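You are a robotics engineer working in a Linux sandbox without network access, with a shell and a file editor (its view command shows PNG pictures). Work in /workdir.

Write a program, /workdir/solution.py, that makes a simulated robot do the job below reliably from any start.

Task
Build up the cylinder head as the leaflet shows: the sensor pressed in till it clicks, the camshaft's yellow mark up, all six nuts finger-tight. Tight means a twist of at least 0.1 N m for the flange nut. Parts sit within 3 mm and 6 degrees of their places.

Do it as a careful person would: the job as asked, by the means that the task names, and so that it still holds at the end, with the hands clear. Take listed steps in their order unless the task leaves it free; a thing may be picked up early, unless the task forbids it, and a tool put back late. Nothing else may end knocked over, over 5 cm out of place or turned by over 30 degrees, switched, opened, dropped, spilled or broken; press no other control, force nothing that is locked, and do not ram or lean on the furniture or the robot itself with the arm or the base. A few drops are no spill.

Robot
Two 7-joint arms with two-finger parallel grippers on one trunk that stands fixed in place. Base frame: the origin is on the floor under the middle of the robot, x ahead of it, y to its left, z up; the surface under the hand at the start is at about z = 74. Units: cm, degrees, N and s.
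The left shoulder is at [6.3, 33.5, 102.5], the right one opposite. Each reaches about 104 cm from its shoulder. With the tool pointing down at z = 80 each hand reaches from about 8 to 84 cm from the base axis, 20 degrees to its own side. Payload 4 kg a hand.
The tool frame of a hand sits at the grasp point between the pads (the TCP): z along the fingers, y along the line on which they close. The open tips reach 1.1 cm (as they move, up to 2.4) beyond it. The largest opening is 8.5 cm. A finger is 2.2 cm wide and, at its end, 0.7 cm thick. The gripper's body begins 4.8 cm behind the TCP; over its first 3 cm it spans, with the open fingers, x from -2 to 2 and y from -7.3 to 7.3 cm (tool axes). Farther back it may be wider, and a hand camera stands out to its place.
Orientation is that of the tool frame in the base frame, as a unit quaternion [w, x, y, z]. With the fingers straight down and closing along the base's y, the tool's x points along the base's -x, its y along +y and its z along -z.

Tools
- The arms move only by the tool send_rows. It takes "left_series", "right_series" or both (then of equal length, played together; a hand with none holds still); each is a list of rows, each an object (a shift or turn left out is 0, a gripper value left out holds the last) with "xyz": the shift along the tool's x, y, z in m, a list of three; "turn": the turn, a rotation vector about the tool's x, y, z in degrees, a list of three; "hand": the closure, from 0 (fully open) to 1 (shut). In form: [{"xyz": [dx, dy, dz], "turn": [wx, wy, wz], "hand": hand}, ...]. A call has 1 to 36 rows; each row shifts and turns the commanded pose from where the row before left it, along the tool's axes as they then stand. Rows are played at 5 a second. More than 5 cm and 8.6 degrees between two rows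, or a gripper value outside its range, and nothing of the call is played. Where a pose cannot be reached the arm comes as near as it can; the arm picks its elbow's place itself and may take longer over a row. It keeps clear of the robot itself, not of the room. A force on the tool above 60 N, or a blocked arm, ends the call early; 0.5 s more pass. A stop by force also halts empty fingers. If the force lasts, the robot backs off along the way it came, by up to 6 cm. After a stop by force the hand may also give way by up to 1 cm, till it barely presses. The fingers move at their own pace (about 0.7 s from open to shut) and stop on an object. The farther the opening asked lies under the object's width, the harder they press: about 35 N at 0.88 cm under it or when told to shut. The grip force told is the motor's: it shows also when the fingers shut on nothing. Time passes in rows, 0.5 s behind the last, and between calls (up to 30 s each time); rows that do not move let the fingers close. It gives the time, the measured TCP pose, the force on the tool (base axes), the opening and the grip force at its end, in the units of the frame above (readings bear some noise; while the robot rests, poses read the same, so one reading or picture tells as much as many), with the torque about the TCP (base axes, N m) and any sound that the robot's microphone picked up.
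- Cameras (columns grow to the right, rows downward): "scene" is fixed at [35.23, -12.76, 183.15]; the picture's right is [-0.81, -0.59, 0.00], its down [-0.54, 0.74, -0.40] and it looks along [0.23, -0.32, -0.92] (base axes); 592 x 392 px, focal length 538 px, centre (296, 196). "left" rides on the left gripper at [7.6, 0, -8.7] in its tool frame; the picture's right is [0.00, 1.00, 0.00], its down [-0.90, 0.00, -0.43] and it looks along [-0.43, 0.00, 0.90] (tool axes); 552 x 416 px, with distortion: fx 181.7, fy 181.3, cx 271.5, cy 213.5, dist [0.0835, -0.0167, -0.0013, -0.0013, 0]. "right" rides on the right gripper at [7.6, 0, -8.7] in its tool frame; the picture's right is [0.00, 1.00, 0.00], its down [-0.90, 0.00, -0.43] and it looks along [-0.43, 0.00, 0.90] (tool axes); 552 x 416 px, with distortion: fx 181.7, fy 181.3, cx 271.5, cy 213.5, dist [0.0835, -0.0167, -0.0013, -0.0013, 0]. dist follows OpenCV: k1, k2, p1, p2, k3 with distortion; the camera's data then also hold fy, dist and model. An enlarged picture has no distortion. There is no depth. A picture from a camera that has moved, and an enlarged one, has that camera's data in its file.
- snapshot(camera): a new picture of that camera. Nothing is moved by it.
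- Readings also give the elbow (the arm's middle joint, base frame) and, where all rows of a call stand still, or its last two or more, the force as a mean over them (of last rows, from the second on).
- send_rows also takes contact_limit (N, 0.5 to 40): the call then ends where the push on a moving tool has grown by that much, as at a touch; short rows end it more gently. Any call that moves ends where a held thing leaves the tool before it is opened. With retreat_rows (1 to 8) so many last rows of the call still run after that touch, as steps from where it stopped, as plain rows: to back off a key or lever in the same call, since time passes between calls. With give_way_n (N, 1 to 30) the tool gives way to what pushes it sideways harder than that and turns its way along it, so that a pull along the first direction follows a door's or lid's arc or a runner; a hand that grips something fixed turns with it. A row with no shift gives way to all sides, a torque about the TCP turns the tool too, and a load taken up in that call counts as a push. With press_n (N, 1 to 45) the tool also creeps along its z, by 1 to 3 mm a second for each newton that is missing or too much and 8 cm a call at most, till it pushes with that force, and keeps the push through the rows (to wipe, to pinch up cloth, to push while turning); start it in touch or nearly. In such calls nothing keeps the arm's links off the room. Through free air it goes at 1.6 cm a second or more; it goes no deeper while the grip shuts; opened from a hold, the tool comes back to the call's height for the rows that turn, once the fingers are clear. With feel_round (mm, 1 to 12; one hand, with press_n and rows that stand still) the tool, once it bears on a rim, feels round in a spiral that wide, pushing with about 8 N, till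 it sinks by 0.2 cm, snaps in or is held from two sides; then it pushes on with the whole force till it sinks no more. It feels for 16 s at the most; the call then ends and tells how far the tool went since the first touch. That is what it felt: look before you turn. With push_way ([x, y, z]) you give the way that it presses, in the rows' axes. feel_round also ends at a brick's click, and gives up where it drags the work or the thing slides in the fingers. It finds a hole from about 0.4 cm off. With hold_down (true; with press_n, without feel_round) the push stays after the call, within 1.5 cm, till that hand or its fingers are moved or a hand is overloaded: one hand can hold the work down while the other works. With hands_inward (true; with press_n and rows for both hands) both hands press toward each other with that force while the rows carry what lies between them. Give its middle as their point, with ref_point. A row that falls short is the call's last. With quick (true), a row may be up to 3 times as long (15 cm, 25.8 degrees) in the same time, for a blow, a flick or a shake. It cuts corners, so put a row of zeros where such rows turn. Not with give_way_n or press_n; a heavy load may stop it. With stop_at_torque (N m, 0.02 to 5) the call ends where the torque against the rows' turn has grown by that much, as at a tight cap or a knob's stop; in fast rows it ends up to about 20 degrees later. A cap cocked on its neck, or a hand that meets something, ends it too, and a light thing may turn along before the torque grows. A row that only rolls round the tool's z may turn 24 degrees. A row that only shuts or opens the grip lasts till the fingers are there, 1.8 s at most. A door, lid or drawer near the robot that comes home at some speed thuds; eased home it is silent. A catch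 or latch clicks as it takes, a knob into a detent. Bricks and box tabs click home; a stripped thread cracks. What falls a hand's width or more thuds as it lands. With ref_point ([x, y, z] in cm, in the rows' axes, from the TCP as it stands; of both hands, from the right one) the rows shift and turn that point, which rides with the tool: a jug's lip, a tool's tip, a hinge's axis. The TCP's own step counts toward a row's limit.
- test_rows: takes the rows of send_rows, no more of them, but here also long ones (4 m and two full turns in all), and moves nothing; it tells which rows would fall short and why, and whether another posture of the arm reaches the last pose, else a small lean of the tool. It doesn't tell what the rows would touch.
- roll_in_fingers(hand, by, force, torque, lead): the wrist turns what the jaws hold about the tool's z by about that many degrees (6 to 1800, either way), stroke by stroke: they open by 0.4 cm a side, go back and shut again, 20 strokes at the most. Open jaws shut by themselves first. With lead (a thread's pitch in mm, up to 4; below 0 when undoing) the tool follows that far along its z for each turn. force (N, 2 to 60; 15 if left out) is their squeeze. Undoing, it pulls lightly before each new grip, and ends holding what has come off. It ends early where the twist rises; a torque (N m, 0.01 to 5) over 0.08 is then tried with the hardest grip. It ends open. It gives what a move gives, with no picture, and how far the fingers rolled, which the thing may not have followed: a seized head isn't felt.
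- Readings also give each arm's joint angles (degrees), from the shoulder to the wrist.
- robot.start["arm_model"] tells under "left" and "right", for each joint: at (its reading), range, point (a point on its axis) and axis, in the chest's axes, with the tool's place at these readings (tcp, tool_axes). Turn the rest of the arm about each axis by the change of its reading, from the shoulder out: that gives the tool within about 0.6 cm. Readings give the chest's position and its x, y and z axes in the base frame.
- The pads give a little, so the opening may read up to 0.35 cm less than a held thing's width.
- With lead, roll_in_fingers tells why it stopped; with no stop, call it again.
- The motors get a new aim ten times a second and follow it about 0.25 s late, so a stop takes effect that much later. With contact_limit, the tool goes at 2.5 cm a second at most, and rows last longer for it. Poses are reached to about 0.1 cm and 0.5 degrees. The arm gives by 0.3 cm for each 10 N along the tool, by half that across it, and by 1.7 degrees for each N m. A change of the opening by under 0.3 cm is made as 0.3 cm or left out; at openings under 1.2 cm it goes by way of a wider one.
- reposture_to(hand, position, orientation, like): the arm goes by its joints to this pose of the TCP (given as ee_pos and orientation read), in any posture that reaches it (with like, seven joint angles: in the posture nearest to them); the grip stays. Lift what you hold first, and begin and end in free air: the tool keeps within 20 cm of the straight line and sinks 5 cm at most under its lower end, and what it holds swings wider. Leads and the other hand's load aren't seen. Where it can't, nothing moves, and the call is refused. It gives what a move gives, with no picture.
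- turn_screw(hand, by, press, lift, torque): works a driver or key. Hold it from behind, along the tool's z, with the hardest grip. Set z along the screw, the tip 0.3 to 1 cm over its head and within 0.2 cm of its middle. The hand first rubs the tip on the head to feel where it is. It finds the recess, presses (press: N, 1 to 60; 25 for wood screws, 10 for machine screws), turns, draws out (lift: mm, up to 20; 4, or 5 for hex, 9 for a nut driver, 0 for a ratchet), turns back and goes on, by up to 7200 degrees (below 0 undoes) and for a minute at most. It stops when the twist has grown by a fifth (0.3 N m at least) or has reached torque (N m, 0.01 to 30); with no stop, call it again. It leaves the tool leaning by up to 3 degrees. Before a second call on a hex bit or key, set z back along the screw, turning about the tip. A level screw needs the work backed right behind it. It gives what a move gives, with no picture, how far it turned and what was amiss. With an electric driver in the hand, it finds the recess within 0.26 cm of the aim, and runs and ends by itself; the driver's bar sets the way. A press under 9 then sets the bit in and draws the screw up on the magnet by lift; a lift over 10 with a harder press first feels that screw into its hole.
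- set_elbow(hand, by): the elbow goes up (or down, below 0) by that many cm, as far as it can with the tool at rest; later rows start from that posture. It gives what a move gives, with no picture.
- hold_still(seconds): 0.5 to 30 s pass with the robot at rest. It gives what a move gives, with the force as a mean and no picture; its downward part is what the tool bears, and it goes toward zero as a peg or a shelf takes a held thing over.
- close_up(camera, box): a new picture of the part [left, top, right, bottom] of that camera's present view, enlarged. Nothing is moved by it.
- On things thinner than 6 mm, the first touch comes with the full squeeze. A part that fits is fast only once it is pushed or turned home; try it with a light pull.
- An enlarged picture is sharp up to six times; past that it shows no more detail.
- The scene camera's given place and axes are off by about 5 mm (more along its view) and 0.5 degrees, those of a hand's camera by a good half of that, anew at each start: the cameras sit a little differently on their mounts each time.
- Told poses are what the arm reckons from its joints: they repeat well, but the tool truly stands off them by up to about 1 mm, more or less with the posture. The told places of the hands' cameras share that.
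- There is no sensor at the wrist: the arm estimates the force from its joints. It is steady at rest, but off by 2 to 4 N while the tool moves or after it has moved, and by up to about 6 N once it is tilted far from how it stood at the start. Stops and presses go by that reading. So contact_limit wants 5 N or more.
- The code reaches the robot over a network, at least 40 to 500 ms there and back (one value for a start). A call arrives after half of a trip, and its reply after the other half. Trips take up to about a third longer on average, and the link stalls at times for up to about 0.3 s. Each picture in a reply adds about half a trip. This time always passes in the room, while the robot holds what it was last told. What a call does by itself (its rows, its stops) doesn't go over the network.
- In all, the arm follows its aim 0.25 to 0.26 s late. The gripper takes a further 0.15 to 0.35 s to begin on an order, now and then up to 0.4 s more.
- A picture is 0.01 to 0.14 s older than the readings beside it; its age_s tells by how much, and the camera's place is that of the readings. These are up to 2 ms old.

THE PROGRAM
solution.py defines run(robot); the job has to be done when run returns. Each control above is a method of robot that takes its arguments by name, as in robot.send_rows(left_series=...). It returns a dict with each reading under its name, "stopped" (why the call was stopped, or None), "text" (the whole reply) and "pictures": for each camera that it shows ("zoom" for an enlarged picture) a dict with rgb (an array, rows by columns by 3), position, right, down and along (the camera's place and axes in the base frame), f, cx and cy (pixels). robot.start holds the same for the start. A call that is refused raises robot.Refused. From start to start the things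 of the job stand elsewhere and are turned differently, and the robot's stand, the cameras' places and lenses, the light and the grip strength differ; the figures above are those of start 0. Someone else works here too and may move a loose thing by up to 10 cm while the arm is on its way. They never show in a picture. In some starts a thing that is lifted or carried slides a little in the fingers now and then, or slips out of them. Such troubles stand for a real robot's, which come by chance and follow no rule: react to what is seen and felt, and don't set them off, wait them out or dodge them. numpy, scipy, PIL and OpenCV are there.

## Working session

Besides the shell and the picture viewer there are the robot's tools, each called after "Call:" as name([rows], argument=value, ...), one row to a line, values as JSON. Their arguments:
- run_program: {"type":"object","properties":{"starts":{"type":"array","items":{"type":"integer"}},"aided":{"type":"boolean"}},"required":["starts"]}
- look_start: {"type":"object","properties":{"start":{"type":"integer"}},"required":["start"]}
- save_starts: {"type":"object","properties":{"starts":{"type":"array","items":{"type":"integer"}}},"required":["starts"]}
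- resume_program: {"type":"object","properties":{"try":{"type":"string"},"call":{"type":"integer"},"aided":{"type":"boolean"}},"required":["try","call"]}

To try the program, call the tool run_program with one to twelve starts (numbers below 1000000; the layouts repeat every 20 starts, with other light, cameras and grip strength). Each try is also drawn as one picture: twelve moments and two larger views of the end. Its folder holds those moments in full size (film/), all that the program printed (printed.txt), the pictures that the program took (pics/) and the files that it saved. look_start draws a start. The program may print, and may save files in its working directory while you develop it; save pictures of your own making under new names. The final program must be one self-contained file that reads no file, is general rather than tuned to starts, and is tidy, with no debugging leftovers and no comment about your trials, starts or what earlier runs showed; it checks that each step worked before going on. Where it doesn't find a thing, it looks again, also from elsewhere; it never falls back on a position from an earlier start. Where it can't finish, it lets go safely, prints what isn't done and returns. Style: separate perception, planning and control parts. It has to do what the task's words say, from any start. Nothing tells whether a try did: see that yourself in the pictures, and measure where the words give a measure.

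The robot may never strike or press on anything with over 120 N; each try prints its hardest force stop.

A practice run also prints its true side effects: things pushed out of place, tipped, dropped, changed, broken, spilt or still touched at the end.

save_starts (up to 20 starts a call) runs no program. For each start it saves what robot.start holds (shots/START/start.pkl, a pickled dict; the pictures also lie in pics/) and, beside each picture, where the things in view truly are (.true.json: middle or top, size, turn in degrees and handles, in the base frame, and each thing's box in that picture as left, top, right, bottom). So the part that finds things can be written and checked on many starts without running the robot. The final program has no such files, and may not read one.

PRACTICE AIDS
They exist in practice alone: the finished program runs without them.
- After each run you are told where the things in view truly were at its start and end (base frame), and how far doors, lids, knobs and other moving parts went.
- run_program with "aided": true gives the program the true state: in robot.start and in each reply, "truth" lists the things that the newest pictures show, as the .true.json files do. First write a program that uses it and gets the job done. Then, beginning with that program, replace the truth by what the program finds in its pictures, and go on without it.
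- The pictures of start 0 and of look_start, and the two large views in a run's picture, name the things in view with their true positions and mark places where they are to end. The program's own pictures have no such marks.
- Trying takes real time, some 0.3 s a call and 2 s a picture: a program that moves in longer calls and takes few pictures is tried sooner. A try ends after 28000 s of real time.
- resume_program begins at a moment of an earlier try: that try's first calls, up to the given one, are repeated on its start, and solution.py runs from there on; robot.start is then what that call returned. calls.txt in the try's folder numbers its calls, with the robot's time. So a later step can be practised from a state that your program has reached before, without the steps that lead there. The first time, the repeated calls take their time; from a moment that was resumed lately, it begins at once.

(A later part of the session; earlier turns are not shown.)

Call:
run_program(starts=[160,161,162,163,164,165])

```text
start 160: the program ran to its end; ended at 1885 s after 487 calls; force stops 0; side effects: none; picture: runs/041_start160/film.png
truly, at the start (base frame, cm): lash adjuster middle [69.2, -46.9, 75.8], turned 1.0 degrees; roller follower middle [76.1, -49.1, 74.9], turned -150.0 degrees; lash adjuster middle [82.7, -29.5, 75.8], turned 74.0 degrees; roller follower middle [83.5, -45.7, 74.9], turned -69.0 degrees; lash adjuster middle [84.9, -20.6, 75.8], turned 0.0 degrees; roller follower middle [88.7, -16.6, 74.9], turned 130.0 degrees; lash adjuster middle [48.5, -33.1, 75.8], turned 163.0 degrees; roller follower middle [41.4, -43.7, 74.9], turned 115.0 degrees; camshaft middle [40.1, -63.4, 78.1], turned 139.0 degrees; bearing cap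 middle [58.0, -63.4, 74.9], turned 12.0 degrees; bearing cap middle [18.8, -60.7, 74.9], turned -61.0 degrees; bearing cap middle [31.4, -72.6, 74.9], turned 14.0 degrees; flange nut middle [37.9, -72.0, 74.6], turned 128.0 degrees; flange nut middle [28.4, -78.0, 74.6], turned -103.0 degrees; flange nut middle [48.3, -83.0, 74.6], turned -147.0 degrees; flange nut middle [31.6, -46.3, 74.6], turned -125.0 degrees
truly, at the end (base frame, cm): roller follower middle [59.8, -40.6, 83.1], turned -135.0 degrees; lash adjuster middle [50.8, -46.5, 80.8], turned 122.0 degrees; roller follower middle [57.3, -43.1, 83.1], turned -135.0 degrees; lash adjuster middle [58.2, -39.1, 80.8], turned 33.0 degrees; roller follower middle [49.9, -50.5, 83.1], turned -135.0 degrees; lash adjuster middle [55.7, -41.6, 80.8], turned -171.0 degrees; roller follower middle [52.3, -48.1, 83.1], turned -135.0 degrees; camshaft middle [55.7, -44.7, 85.3], turned -135.0 degrees; bearing cap middle [62.2, -38.1, 86.2], turned 45.0 degrees; bearing cap middle [54.8, -45.6, 86.2], turned 45.0 degrees; bearing cap middle [47.4, -53.0, 86.2], turned 45.0 degrees; flange nut middle [56.5, -47.3, 87.6], turned 163.0 degrees; flange nut middle [49.1, -54.7, 87.6], turned -92.0 degrees; flange nut middle [60.5, -36.5, 87.6], turned -122.0 degrees; flange nut middle [45.7, -51.3, 87.6], turned -161.0 degrees; flange nut middle [63.9, -39.9, 87.6], turned -26.0 degrees
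Done: all parts were seen in their places, the sensor is home, the mark is up and the nuts are tight.

start 161: the program ran to its end; ended at 2234 s after 665 calls; force stops 0; side effects: none; picture: runs/041_start161/film.png
truly, at the start (base frame, cm): lash adjuster middle [55.6, 2.0, 75.8], turned 35.0 degrees; roller follower middle [61.6, 39.7, 74.9], turned -119.0 degrees; lash adjuster middle [72.3, 34.9, 75.8], turned -56.0 degrees; roller follower middle [78.9, 26.6, 74.9], turned 131.0 degrees; lash adjuster middle [58.6, 31.6, 76.7], turned 37.0 degrees; roller follower middle [83.5, 9.3, 74.9], turned -72.0 degrees; lash adjuster middle [57.0, 12.8, 74.6], turned -97.0 degrees; roller follower middle [53.3, 13.2, 74.9], turned -138.0 degrees; camshaft middle [67.2, -26.3, 78.1], turned 180.0 degrees; bearing cap middle [83.2, -2.6, 74.9], turned -16.0 degrees; bearing cap middle [69.5, -42.1, 74.9], turned 45.0 degrees; bearing cap middle [60.0, -38.9, 74.9], turned -136.0 degrees; flange nut middle [53.5, -35.4, 74.6], turned -53.0 degrees; flange nut middle [71.6, -51.6, 74.6], turned -175.0 degrees; flange nut middle [57.5, -44.5, 74.6], turned -90.0 degrees; flange nut middle [73.7, -47.8, 74.6], turned -2.0 degrees
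truly, at the end (base frame, cm): lash adjuster middle [63.8, 0.0, 80.8], turned 124.0 degrees; roller follower middle [66.0, 0.0, 83.1], turned -90.0 degrees; lash adjuster middle [63.8, -10.5, 80.8], turned -147.0 degrees; roller follower middle [66.0, -7.0, 83.1], turned -90.0 degrees; lash adjuster middle [63.8, 3.5, 80.8], turned -57.0 degrees; roller follower middle [65.9, -10.5, 83.1], turned -90.0 degrees; lash adjuster middle [63.8, -7.0, 80.8], turned 97.0 degrees; roller follower middle [65.9, 3.4, 83.1], turned -90.0 degrees; camshaft middle [66.0, -2.3, 85.3], turned -90.0 degrees; bearing cap middle [66.0, 6.9, 86.2], turned 90.0 degrees; bearing cap middle [66.0, -14.1, 86.2], turned 90.0 degrees; bearing cap middle [66.0, -3.6, 86.2], turned -90.0 degrees; flange nut middle [63.6, 7.0, 87.6], turned 28.0 degrees; flange nut middle [68.4, -3.5, 87.6], turned -160.0 degrees; flange nut middle [63.6, -14.0, 87.6], turned -56.0 degrees; flange nut middle [63.6, -3.5, 87.6], turned 31.0 degrees
Done: all parts were seen in their places, the sensor is home, the mark is up and the nuts are tight.

start 162: the program ran to its end; ended at 1953 s after 471 calls; force stops 0; side effects: none; picture: runs/041_start162/film.png
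truly, at the start (base frame, cm): lash adjuster middle [65.5, 24.3, 74.6], turned -2.0 degrees; roller follower middle [53.6, 14.5, 74.9], turned -161.0 degrees; lash adjuster middle [62.8, 39.8, 76.7], turned 100.0 degrees; roller follower middle [51.2, 35.2, 74.9], turned 21.0 degrees; lash adjuster middle [54.3, 23.9, 75.8], turned 157.0 degrees; roller follower middle [57.8, 1.9, 74.9], turned -3.0 degrees; lash adjuster middle [61.4, 28.9, 76.7], turned 121.0 degrees; roller follower middle [77.7, 37.4, 74.9], turned 5.0 degrees; camshaft middle [73.7, -17.4, 78.1], turned -164.0 degrees; bearing cap middle [82.5, 11.1, 74.9], turned 175.0 degrees; bearing cap middle [63.0, -33.4, 74.9], turned -162.0 degrees; bearing cap middle [68.6, -33.1, 74.9], turned 19.0 degrees; flange nut middle [79.8, -27.7, 74.6], turned -121.0 degrees; flange nut middle [57.5, -23.9, 74.6], turned -113.0 degrees; flange nut middle [53.2, 0.6, 74.6], turned 163.0 degrees; flange nut middle [52.8, -7.6, 74.6], turned 96.0 degrees
truly, at the end (base frame, cm): lash adjuster middle [63.8, 10.0, 80.8], turned -34.0 degrees; roller follower middle [66.0, 9.9, 83.1], turned -90.0 degrees; lash adjuster middle [63.8, -0.5, 80.8], turned 10.0 degrees; roller follower middle [65.9, 2.9, 83.1], turned -90.0 degrees; lash adjuster middle [63.8, 3.0, 80.8], turned -169.0 degrees; roller follower middle [66.0, -0.5, 83.1], turned -90.0 degrees; lash adjuster middle [63.8, 13.5, 80.8], turned 34.0 degrees; roller follower middle [66.0, 13.5, 83.1], turned -90.0 degrees; camshaft middle [66.0, 7.8, 85.3], turned -90.0 degrees; bearing cap middle [66.0, 17.0, 86.2], turned 90.0 degrees; bearing cap middle [66.0, 6.5, 86.2], turned -90.0 degrees; bearing cap middle [66.0, -4.1, 86.2], turned 91.0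 degrees; flange nut middle [63.6, -4.0, 87.6], turned -102.0 degrees; flange nut middle [68.4, -4.0, 87.6], turned -90.0 degrees; flange nut middle [68.4, 17.0, 87.6], turned -130.0 degrees; flange nut middle [63.6, 17.0, 87.6], turned 105.0 degrees
Done: all parts were seen in their places, the sensor is home, the mark is up and the nuts are tight.

start 163: the program ran to its end; ended at 2039 s after 494 calls; force stops 0; side effects: none; picture: runs/041_start163/film.png
truly, at the start (base frame, cm): lash adjuster middle [74.5, 32.8, 75.8], turned 91.0 degrees; roller follower middle [81.8, 24.2, 74.9], turned -144.0 degrees; roller follower middle [58.1, 18.6, 74.9], turned 91.0 degrees; lash adjuster middle [66.9, 19.3, 74.6], turned 179.0 degrees; roller follower middle [52.1, 30.8, 74.9], turned -134.0 degrees; lash adjuster middle [83.2, 15.0, 75.8], turned 33.0 degrees; roller follower middle [80.0, 2.9, 74.9], turned -66.0 degrees; camshaft middle [71.2, -22.0, 78.1], turned -180.0 degrees; bearing cap middle [82.5, -4.5, 74.9], turned 150.0 degrees; bearing cap middle [69.2, -39.0, 74.9], turned -133.0 degrees; bearing cap middle [61.7, -33.5, 74.9], turned -141.0 degrees; flange nut middle [72.7, -33.0, 74.6], turned -131.0 degrees; flange nut middle [60.4, -50.9, 74.6], turned -72.0 degrees; flange nut middle [72.5, -28.4, 74.6], turned 113.0 degrees; flange nut middle [54.1, -31.7, 74.6], turned -160.0 degrees; flange nut middle [54.1, -38.5, 74.6], turned 177.0 degrees
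truly, at the end (base frame, cm): lash adjuster middle [63.8, -5.5, 80.8], turned -11.0 degrees; roller follower middle [65.9, 5.0, 83.1], turned -90.0 degrees; lash adjuster middle [63.8, -2.0, 80.8], turned 34.0 degrees; roller follower middle [66.0, 8.5, 83.1], turned -90.0 degrees; lash adjuster middle [63.8, 8.5, 80.8], turned 88.0 degrees; roller follower middle [66.0, -2.0, 83.1], turned -90.0 degrees; lash adjuster middle [63.8, 5.0, 80.8], turned -38.0 degrees; roller follower middle [66.0, -5.5, 83.1], turned -90.0 degrees; camshaft middle [66.0, 2.8, 85.3], turned -90.0 degrees; bearing cap middle [66.0, 12.1, 86.2], turned -90.0 degrees; bearing cap middle [66.0, -8.9, 86.2], turned -90.0 degrees; bearing cap middle [66.0, 1.5, 86.2], turned -90.0 degrees; flange nut middle [68.4, 12.0, 87.6], turned -100.0 degrees; flange nut middle [68.4, -9.0, 87.6], turned -45.0 degrees; flange nut middle [63.6, -9.0, 87.6], turned 140.0 degrees; flange nut middle [63.6, 12.0, 87.6], turned -140.0 degrees
Done: all parts were seen in their places, the sensor is home, the mark is up and the nuts are tight.

start 164: the program ran to its end; ended at 2214 s after 548 calls; force stops 0; side effects: none; picture: runs/041_start164/film.png
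truly, at the start (base frame, cm): lash adjuster middle [50.4, 39.9, 75.8], turned -163.0 degrees; roller follower middle [64.3, 60.7, 74.9], turned -18.0 degrees; lash adjuster middle [53.0, 27.5, 75.8], turned 70.0 degrees; roller follower middle [59.5, 50.5, 75.8], turned 28.0 degrees; lash adjuster middle [53.5, 49.9, 75.8], turned 170.0 degrees; roller follower middle [54.4, 59.0, 74.9], turned -80.0 degrees; lash adjuster middle [55.6, 23.5, 75.8], turned 33.0 degrees; roller follower middle [53.5, 41.3, 74.7], turned 2.0 degrees; camshaft middle [65.0, 2.2, 76.7], turned -1.0 degrees; bearing cap middle [69.3, -12.6, 74.9], turned -77.0 degrees; bearing cap middle [64.3, -19.3, 74.9], turned 88.0 degrees; bearing cap middle [84.2, -14.2, 74.9], turned 67.0 degrees; flange nut middle [73.6, -36.7, 74.6], turned 173.0 degrees; flange nut middle [81.7, -2.9, 74.6], turned -49.0 degrees; flange nut middle [59.5, -26.8, 74.6], turned -104.0 degrees; flange nut middle [52.8, 9.3, 74.6], turned 100.0 degrees
truly, at the end (base frame, cm): lash adjuster middle [63.8, 12.9, 80.8], turned 101.0 degrees; roller follower middle [66.0, 23.5, 83.1], turned -90.0 degrees; lash adjuster middle [63.8, 20.0, 80.8], turned -2.0 degrees; roller follower middle [66.0, 13.0, 83.1], turned -90.0 degrees; lash adjuster middle [63.8, 9.5, 80.8], turned 79.0 degrees; roller follower middle [65.9, 20.0, 83.1], turned -90.0 degrees; lash adjuster middle [63.8, 23.5, 80.8], turned -58.0 degrees; roller follower middle [66.0, 9.5, 83.1], turned -90.0 degrees; camshaft middle [66.0, 17.7, 85.3], turned -90.0 degrees; bearing cap middle [66.0, 16.5, 86.2], turned -90.0 degrees; bearing cap middle [66.0, 6.0, 86.2], turned 90.0 degrees; bearing cap middle [66.0, 27.0, 86.2], turned 90.0 degrees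; flange nut middle [68.4, 6.0, 87.6], turned -160.0 degrees; flange nut middle [63.6, 27.0, 87.6], turned -42.0 degrees; flange nut middle [68.4, 27.0, 87.6], turned -59.0 degrees; flange nut middle [63.6, 16.5, 87.6], turned 154.0 degrees
Done: all parts were seen in their places, the sensor is home, the mark is up and the nuts are tight.

start 165: the program ran to its end; ended at 2081 s after 542 calls; force stops 0; side effects: none; picture: runs/041_start165/film.png
truly, at the start (base frame, cm): lash adjuster middle [51.4, 63.9, 75.8], turned -34.0 degrees; roller follower middle [34.1, 78.0, 74.9], turned 170.0 degrees; lash adjuster middle [35.8, 42.6, 75.8], turned 96.0 degrees; roller follower middle [63.4, 59.0, 74.9], turned 86.0 degrees; lash adjuster middle [64.1, 51.0, 75.8], turned -143.0 degrees; roller follower middle [51.3, 35.8, 74.9], turned 72.0 degrees; lash adjuster middle [24.8, 73.8, 75.8], turned -136.0 degrees; roller follower middle [24.2, 59.7, 75.6], turned -84.0 degrees; camshaft middle [73.2, 29.0, 78.1], turned -135.0 degrees; bearing cap middle [82.1, 2.7, 74.9], turned 114.0 degrees; bearing cap middle [96.4, 26.0, 74.9], turned -154.0 degrees; bearing cap middle [75.0, 45.6, 74.9], turned -47.0 degrees; flange nut middle [57.6, 27.8, 74.6], turned 38.0 degrees; flange nut middle [69.4, 50.6, 74.6], turned -59.0 degrees; flange nut middle [75.9, 20.6, 74.6], turned -128.0 degrees; flange nut middle [72.2, 17.5, 74.6], turned -29.0 degrees
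truly, at the end (base frame, cm): lash adjuster middle [59.6, 37.7, 80.8], turned -100.0 degrees; roller follower middle [51.2, 49.1, 83.1], turned -45.0 degrees; lash adjuster middle [52.1, 45.1, 80.8], turned -56.0 degrees; roller follower middle [58.7, 41.7, 83.1], turned -45.0 degrees; lash adjuster middle [57.1, 40.2, 80.8], turned 149.0 degrees; roller follower middle [61.1, 39.2, 83.1], turned -45.0 degrees; lash adjuster middle [49.7, 47.6, 80.8], turned 101.0 degrees; roller follower middle [53.7, 46.6, 83.1], turned -45.0 degrees; camshaft middle [55.3, 45.1, 85.3], turned -45.0 degrees; bearing cap middle [63.7, 36.8, 86.2], turned 135.0 degrees; bearing cap middle [48.8, 51.6, 86.2], turned -44.0 degrees; bearing cap middle [56.2, 44.2, 86.2], turned -45.0 degrees; flange nut middle [65.3, 38.5, 87.6], turned 109.0 degrees; flange nut middle [57.9, 45.9, 87.6], turned -45.0 degrees; flange nut middle [47.1, 49.9, 87.6], turned -31.0 degrees; flange nut middle [61.9, 35.1, 87.6], turned -3.0 degrees
Done: all parts were seen in their places, the sensor is home, the mark is up and the nuts are tight.
```

```bash
cd /workdir && export OMP_NUM_THREADS=1 OPENBLAS_NUM_THREADS=1; cp solution.py final_v10.py; cat h2.py | head -50; cat h4.py | head -60; ls runs | tail -8
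```

```text
"""plain runs: sweeps after the survey (= mishaps), and the picture after each nut's last roll"""
from dv import *
ims=[]
for r in sys.argv[1:]:
    d=rundir(r); m=picmap(d); calls=[l.split() for l in open(d+'/calls.txt')]; T={int(c[0]):float(c[1]) for c in calls}
    wide=[]
    for n,f in m.items():
        c=json.load(open(f[:-4]+'.json')); z=c['position'][2]-74; sc=c['f']/(z/max(-c['along'][2],.2))
        if abs(z-36)<1.5 and sc<8.5: wide.append(n)
    rolls=[int(c[0]) for c in calls if c[3]=='roll_in_fingers']; last=[n for n in rolls if n+1 not in rolls]
    print(r,'sweeps',wide,'roll groups',[(n,sum(n-3<k<=n for k in rolls)) for n in last])
    row=[]
    for n in last:
        k=min(k for k in m if k>n); im=np.array(Image.open(m[k]).convert('RGB')); cv2.putText(im,f'{r[-3:]} {k}',(5,35),0,1.2,(255,255,0),3); row.append(im)
    ims+=(row+[0*row[0]]*7)[:7]
mont(ims,'v/m.png',7,0.48)
"""plain runs: camshaft roll and sensor offset, measured in the pictures taken after the nuts were turned"""
from dv import *
for r in sys.argv[1:]:
    d=rundir(r); m=picmap(d); calls=[l.split() for l in open(d+'/calls.txt')]
    first=min(int(c[0]) for c in calls if c[3]=='roll_in_fingers')
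    snap=[int(c[0]) for c in calls if c[3]=='snapshot'][0]; c=pic(m[snap]); h=find_head(View(c,told(c)))
    if not h: c=pic(d+'/pics/000_scene.png'); h=find_head(View(c,told(c)))
    sc=Scene(Thing(HEAD,levelled(h.pose))); c=pic(m[min(k for k in m if k>snap)]); v=View(c,told(c))
    for lw in (1.5,.7,.2): sc.head=Thing(HEAD,levelled(head_near(v,sc,carry(sc.head.pose,8*Z),lw).pose))
    H0=sc.head.pose; rolls=[]; sens=[]
    for n in [k for k in m if k>first]:
        c=pic(m[n]); v=View(c,told(c)); mid=v.at_height(v.size/2,87)
        if np.linalg.norm(carry(inverse(H0),mid)[:2]*[.3,1])>5 or v.eye[2]<99: continue
        H=H0
        for s in (1,.5,.2):
            parts=[Thing(x.kind,x.pose) for st in seats_in(H) for x in st]
            f=fit_edges(v,HEAD.body,H,pose_of(H[:3,:3],mid),s*np.array([.4,.4,.4,.4,.4,.6]),join(*(t.body for t in parts))); H=f.pose
        if f.support<.62: continue
        sc.head=Thing(HEAD,H); sc.fixtures=[sc.head]; sc.fitted=[Thing(x.kind,x.pose) for st in seats_in(H) for x in st]
        cam=sc.one(CAMSHAFT); se=sc.one(SENSOR)
        if v.holds(v.project(CAMSHAFT.body.only(CAMSHAFT.body.materials==BRASS).at(cam.pose).points)).all():
            s=seated_pose(v,sc,cam)
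            if s.support>.65: rolls.append(round(float(step_between(cam.pose,s.pose)[3]),1))
        if v.holds(v.project(se.skin)).all():
            s=seated_pose(v,sc,se)
            if s.support>.65: sens.append(round(float(step_between(se.pose,s.pose)[2]),2))
    print(r,'roll',rolls[-5:],'sensor dz',sens[-5:],flush=True)
040_start146
040_start159
041_start160
041_start161
041_start162
041_start163
041_start164
041_start165
```

```bash
cd /workdir && export OMP_NUM_THREADS=1 OPENBLAS_NUM_THREADS=1; R="041_start160 041_start161 041_start162 041_start163 041_start164 041_start165"; python3 h2.py $R 2>&1 | tail -8 | cut -c1-300; timeout 500 python3 h4.py $R 2>&1 | tail -8
```

```text
041_start160 sweeps [13, 19, 26, 256] roll groups [(358, 3), (383, 3), (408, 3), (433, 3), (458, 3), (483, 3)]
041_start161 sweeps [13, 20, 28, 34, 41, 125, 193, 293, 342, 408, 520, 637] roll groups [(508, 3), (544, 3), (569, 3), (594, 3), (620, 3), (660, 3)]
041_start162 sweeps [13, 19, 25] roll groups [(335, 3), (360, 3), (385, 3), (412, 3), (437, 3), (466, 3)]
041_start163 sweeps [13, 21, 28] roll groups [(361, 3), (386, 3), (411, 3), (437, 3), (462, 3), (489, 3)]
041_start164 sweeps [11, 15, 22, 30, 32, 35, 295] roll groups [(417, 3), (442, 3), (467, 3), (492, 3), (519, 3), (544, 3)]
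041_start165 sweeps [14, 22, 29, 36, 38, 41, 104, 115, 269, 477] roll groups [(372, 3), (379, 1), (404, 3), (429, 3), (436, 1), (461, 3), (500, 3), (507, 1), (531, 2), (538, 1)]
041_start160 roll [1.5, 1.6, 2.7, 2.7] sensor dz [0.07, 0.04, -0.08]
041_start161 roll [-1.8, -2.3, -2.1, -2.0, -2.0] sensor dz [0.01, -0.02]
041_start162 roll [-0.7, 0.7, -0.4, -0.5] sensor dz [-0.02, -0.07, 0.07, -0.06]
041_start163 roll [-0.3, -0.0, 0.1, 0.1, 0.2] sensor dz [-0.03, -0.04]
041_start164 roll [0.3, 0.5, 0.3, -0.3] sensor dz [-0.07, 0.02, 0.02]
041_start165 roll [-1.5, -1.4, -2.0, -1.1, -0.9] sensor dz [-0.08, -0.05, 0.12, 0.04, 0.13]
```

View /workdir/v/m.png

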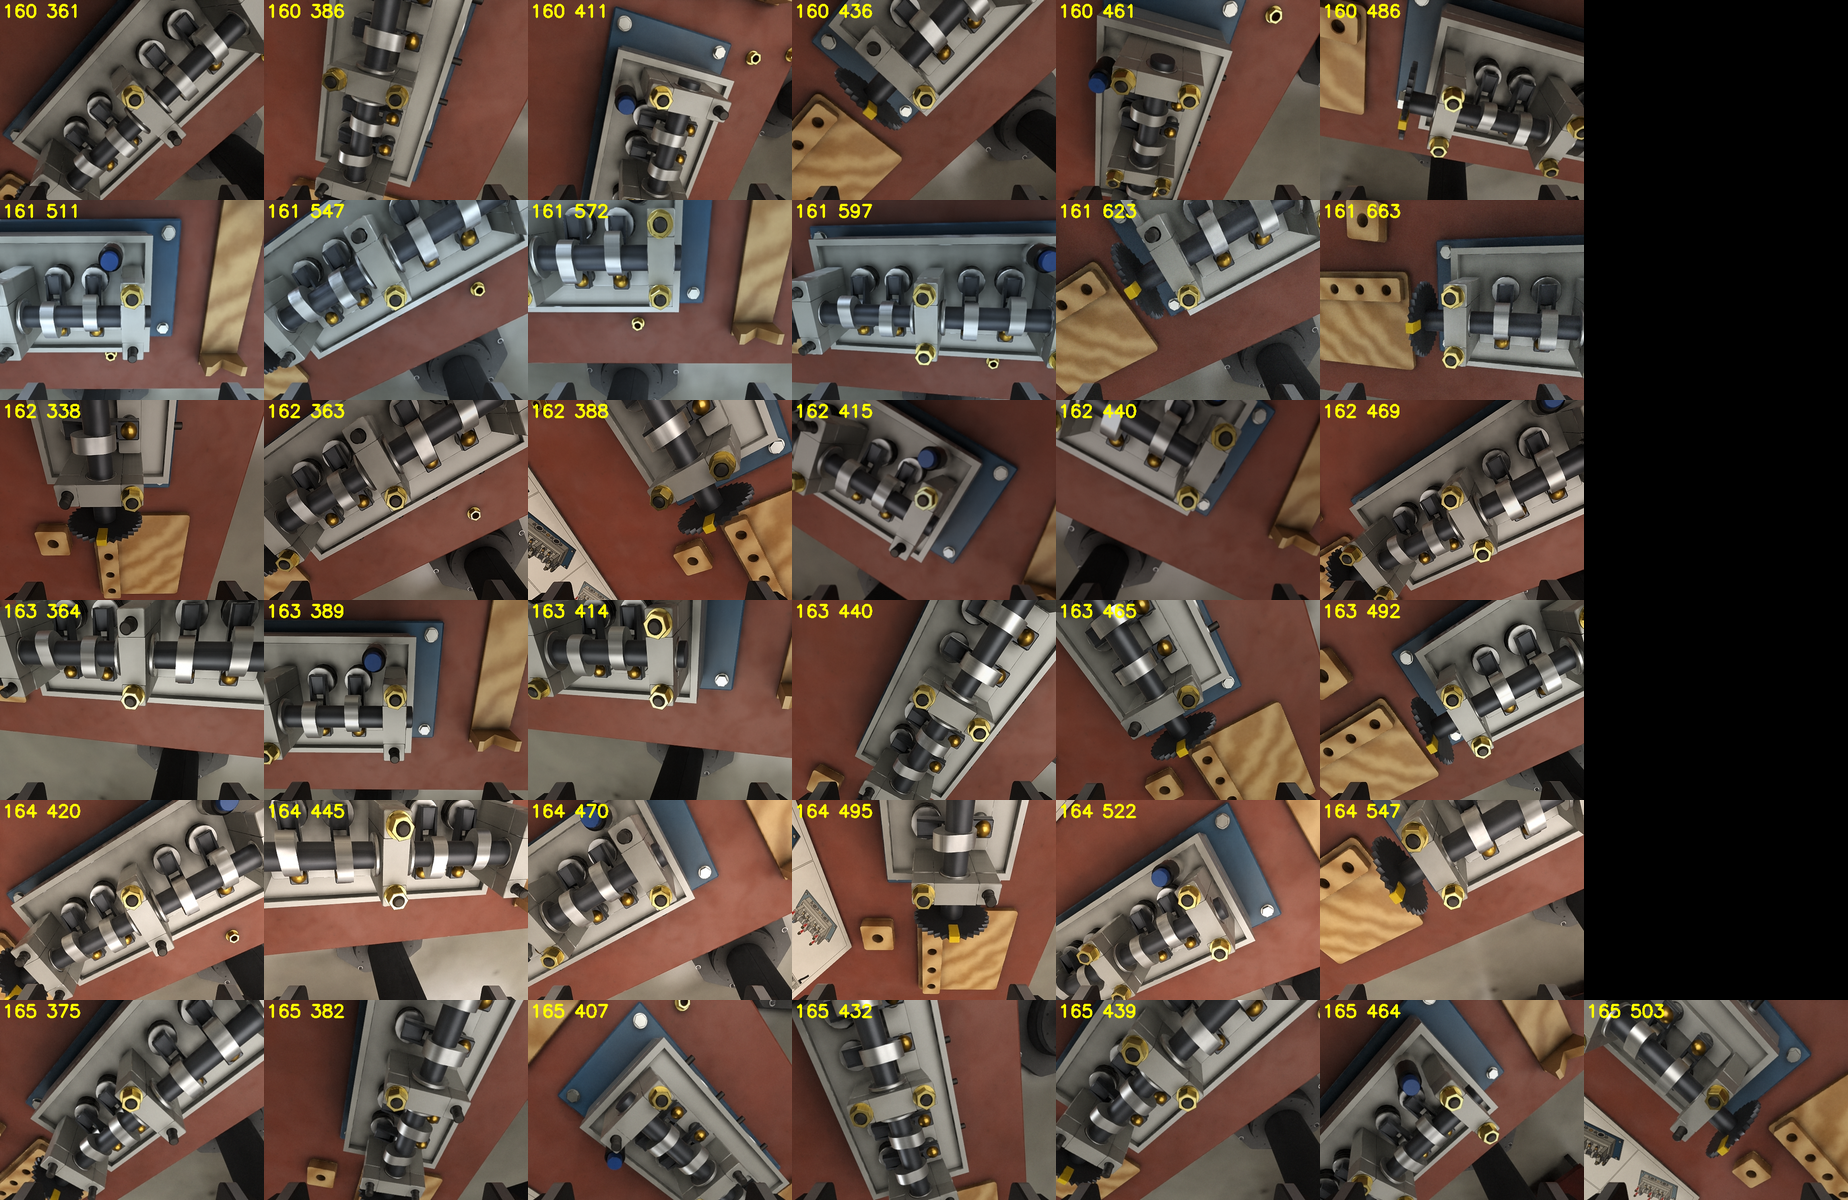

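```bash
cd /workdir && export OMP_NUM_THREADS=1 OPENBLAS_NUM_THREADS=1; cat h3.py; python3 h3.py 041_start161:125 041_start161:193 041_start161:293 041_start161:342 041_start161:408 041_start161:520 041_start161:637 2>&1 | tail -8 | cut -c1-300; cp v/m.png v/m161.png; python3 h3.py 041_start160:256 041_start164:295 041_start165:104 041_start165:115 041_start165:269 041_start165:477 2>&1 | tail -8 | cut -c1-300
```

```text
"""pictures round given calls: h3.py RUN:CALL ... (4 before, 3 from it on)"""
from dv import *
ims=[]
for a in sys.argv[1:]:
    r,n=a.split(':'); n=int(n); d=rundir(r); m=picmap(d); calls=[l.split() for l in open(d+'/calls.txt')]
    ns=[k for k in m if k<n][-4:]+[k for k in m if k>=n][:3]
    print(a,' '.join(f"{c[0]}{c[3][0]}{float(c[1])-float(p[1]):.1f}" for p,c in zip(calls,calls[1:]) if ns[1]<=int(c[0])<=n))
    for k in ns:
        im=cv2.resize(np.array(Image.open(m[k]).convert('RGB')),(552,416)); cv2.putText(im,f'{r[-3:]} {k}',(5,35),0,1.2,(255,255,0),3); ims.append(im)
mont(ims,'v/m.png',7,0.48)
041_start161:125 107c0.0 108s1.4 109s1.6 110s1.1 111s1.2 112s4.2 113c0.0 114s3.6 115c0.1 116s2.0 117s1.4 118s1.3 119s1.2 120s1.3 121s1.4 122s1.1 123s1.2 124s3.0 125c0.0
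041_start161:193 187c0.0 188s3.4 189c0.0 190s2.7 191c0.0 192s2.0 193c0.1
041_start161:293 275c0.0 276s1.5 277s1.5 278s1.5 279s1.1 280s6.4 281c0.0 282s3.9 283c0.0 284s2.0 285s1.4 286s1.4 287s1.1 288s3.4 289s1.4 290s1.3 291s1.2 292s3.7 293c0.1
041_start161:342 324c0.1 325s1.4 326s1.4 327s1.4 328s1.2 329s3.9 330c0.1 331s3.7 332c0.0 333s2.1 334s1.3 335s1.3 336s1.2 337s1.6 338s1.4 339s1.1 340s1.2 341s4.5 342c0.1
041_start161:408 395c0.0 396s2.5 397s4.3 398s1.9 399s1.2 400s2.5 401c0.1 402s3.1 403c0.0 404s1.8 405s0.8 406s1.1 407s2.4 408c0.1
041_start161:520 511c0.1 512s3.7 513c0.0 514s3.9 515c0.1 516s1.5 517s0.7 518s1.2 519s3.0 520c0.0
041_start161:637 623c0.1 624s3.3 625c0.0 626s3.3 627c0.0 628s2.1 629s1.3 630s1.2 631s1.1 632s1.5 633s1.3 634s1.0 635s1.1 636s3.2 637c0.0
041_start160:256 243c0.1 244s2.0 245s4.6 246s1.4 247s1.2 248s2.4 249c0.2 250s3.0 251c0.2 252s1.9 253s0.8 254s1.2 255s2.3 256c0.1
041_start164:295 285c0.2 286s13.2 287s4.9 288c0.1 289s9.1 290c0.1 291s1.7 292s0.8 293s1.2 294s3.4 295c0.1
041_start165:104 90c0.1 91s4.7 92c0.1 93s3.1 94c0.0 95s2.1 96s1.4 97s1.4 98s1.2 99s2.9 100s1.4 101s1.2 102s1.2 103s4.2 104c0.1
041_start165:115 109c0.1 110s1.9 111c0.1 112s12.4 113c0.1 114s13.5 115c0.1
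041_start165:269 257c0.1 258s2.8 259c0.1 260s3.6 261c0.0 262s2.1 263s1.4 264s1.4 265s1.4 266s1.2 267s1.2 268s2.7 269c0.1
041_start165:477 464c0.1 465s3.4 466c0.0 467s3.8 468c0.1 469s2.1 470s1.4 471s1.4 472s1.1 473s1.4 474s1.4 475s1.2 476s3.2 477c0.1
```

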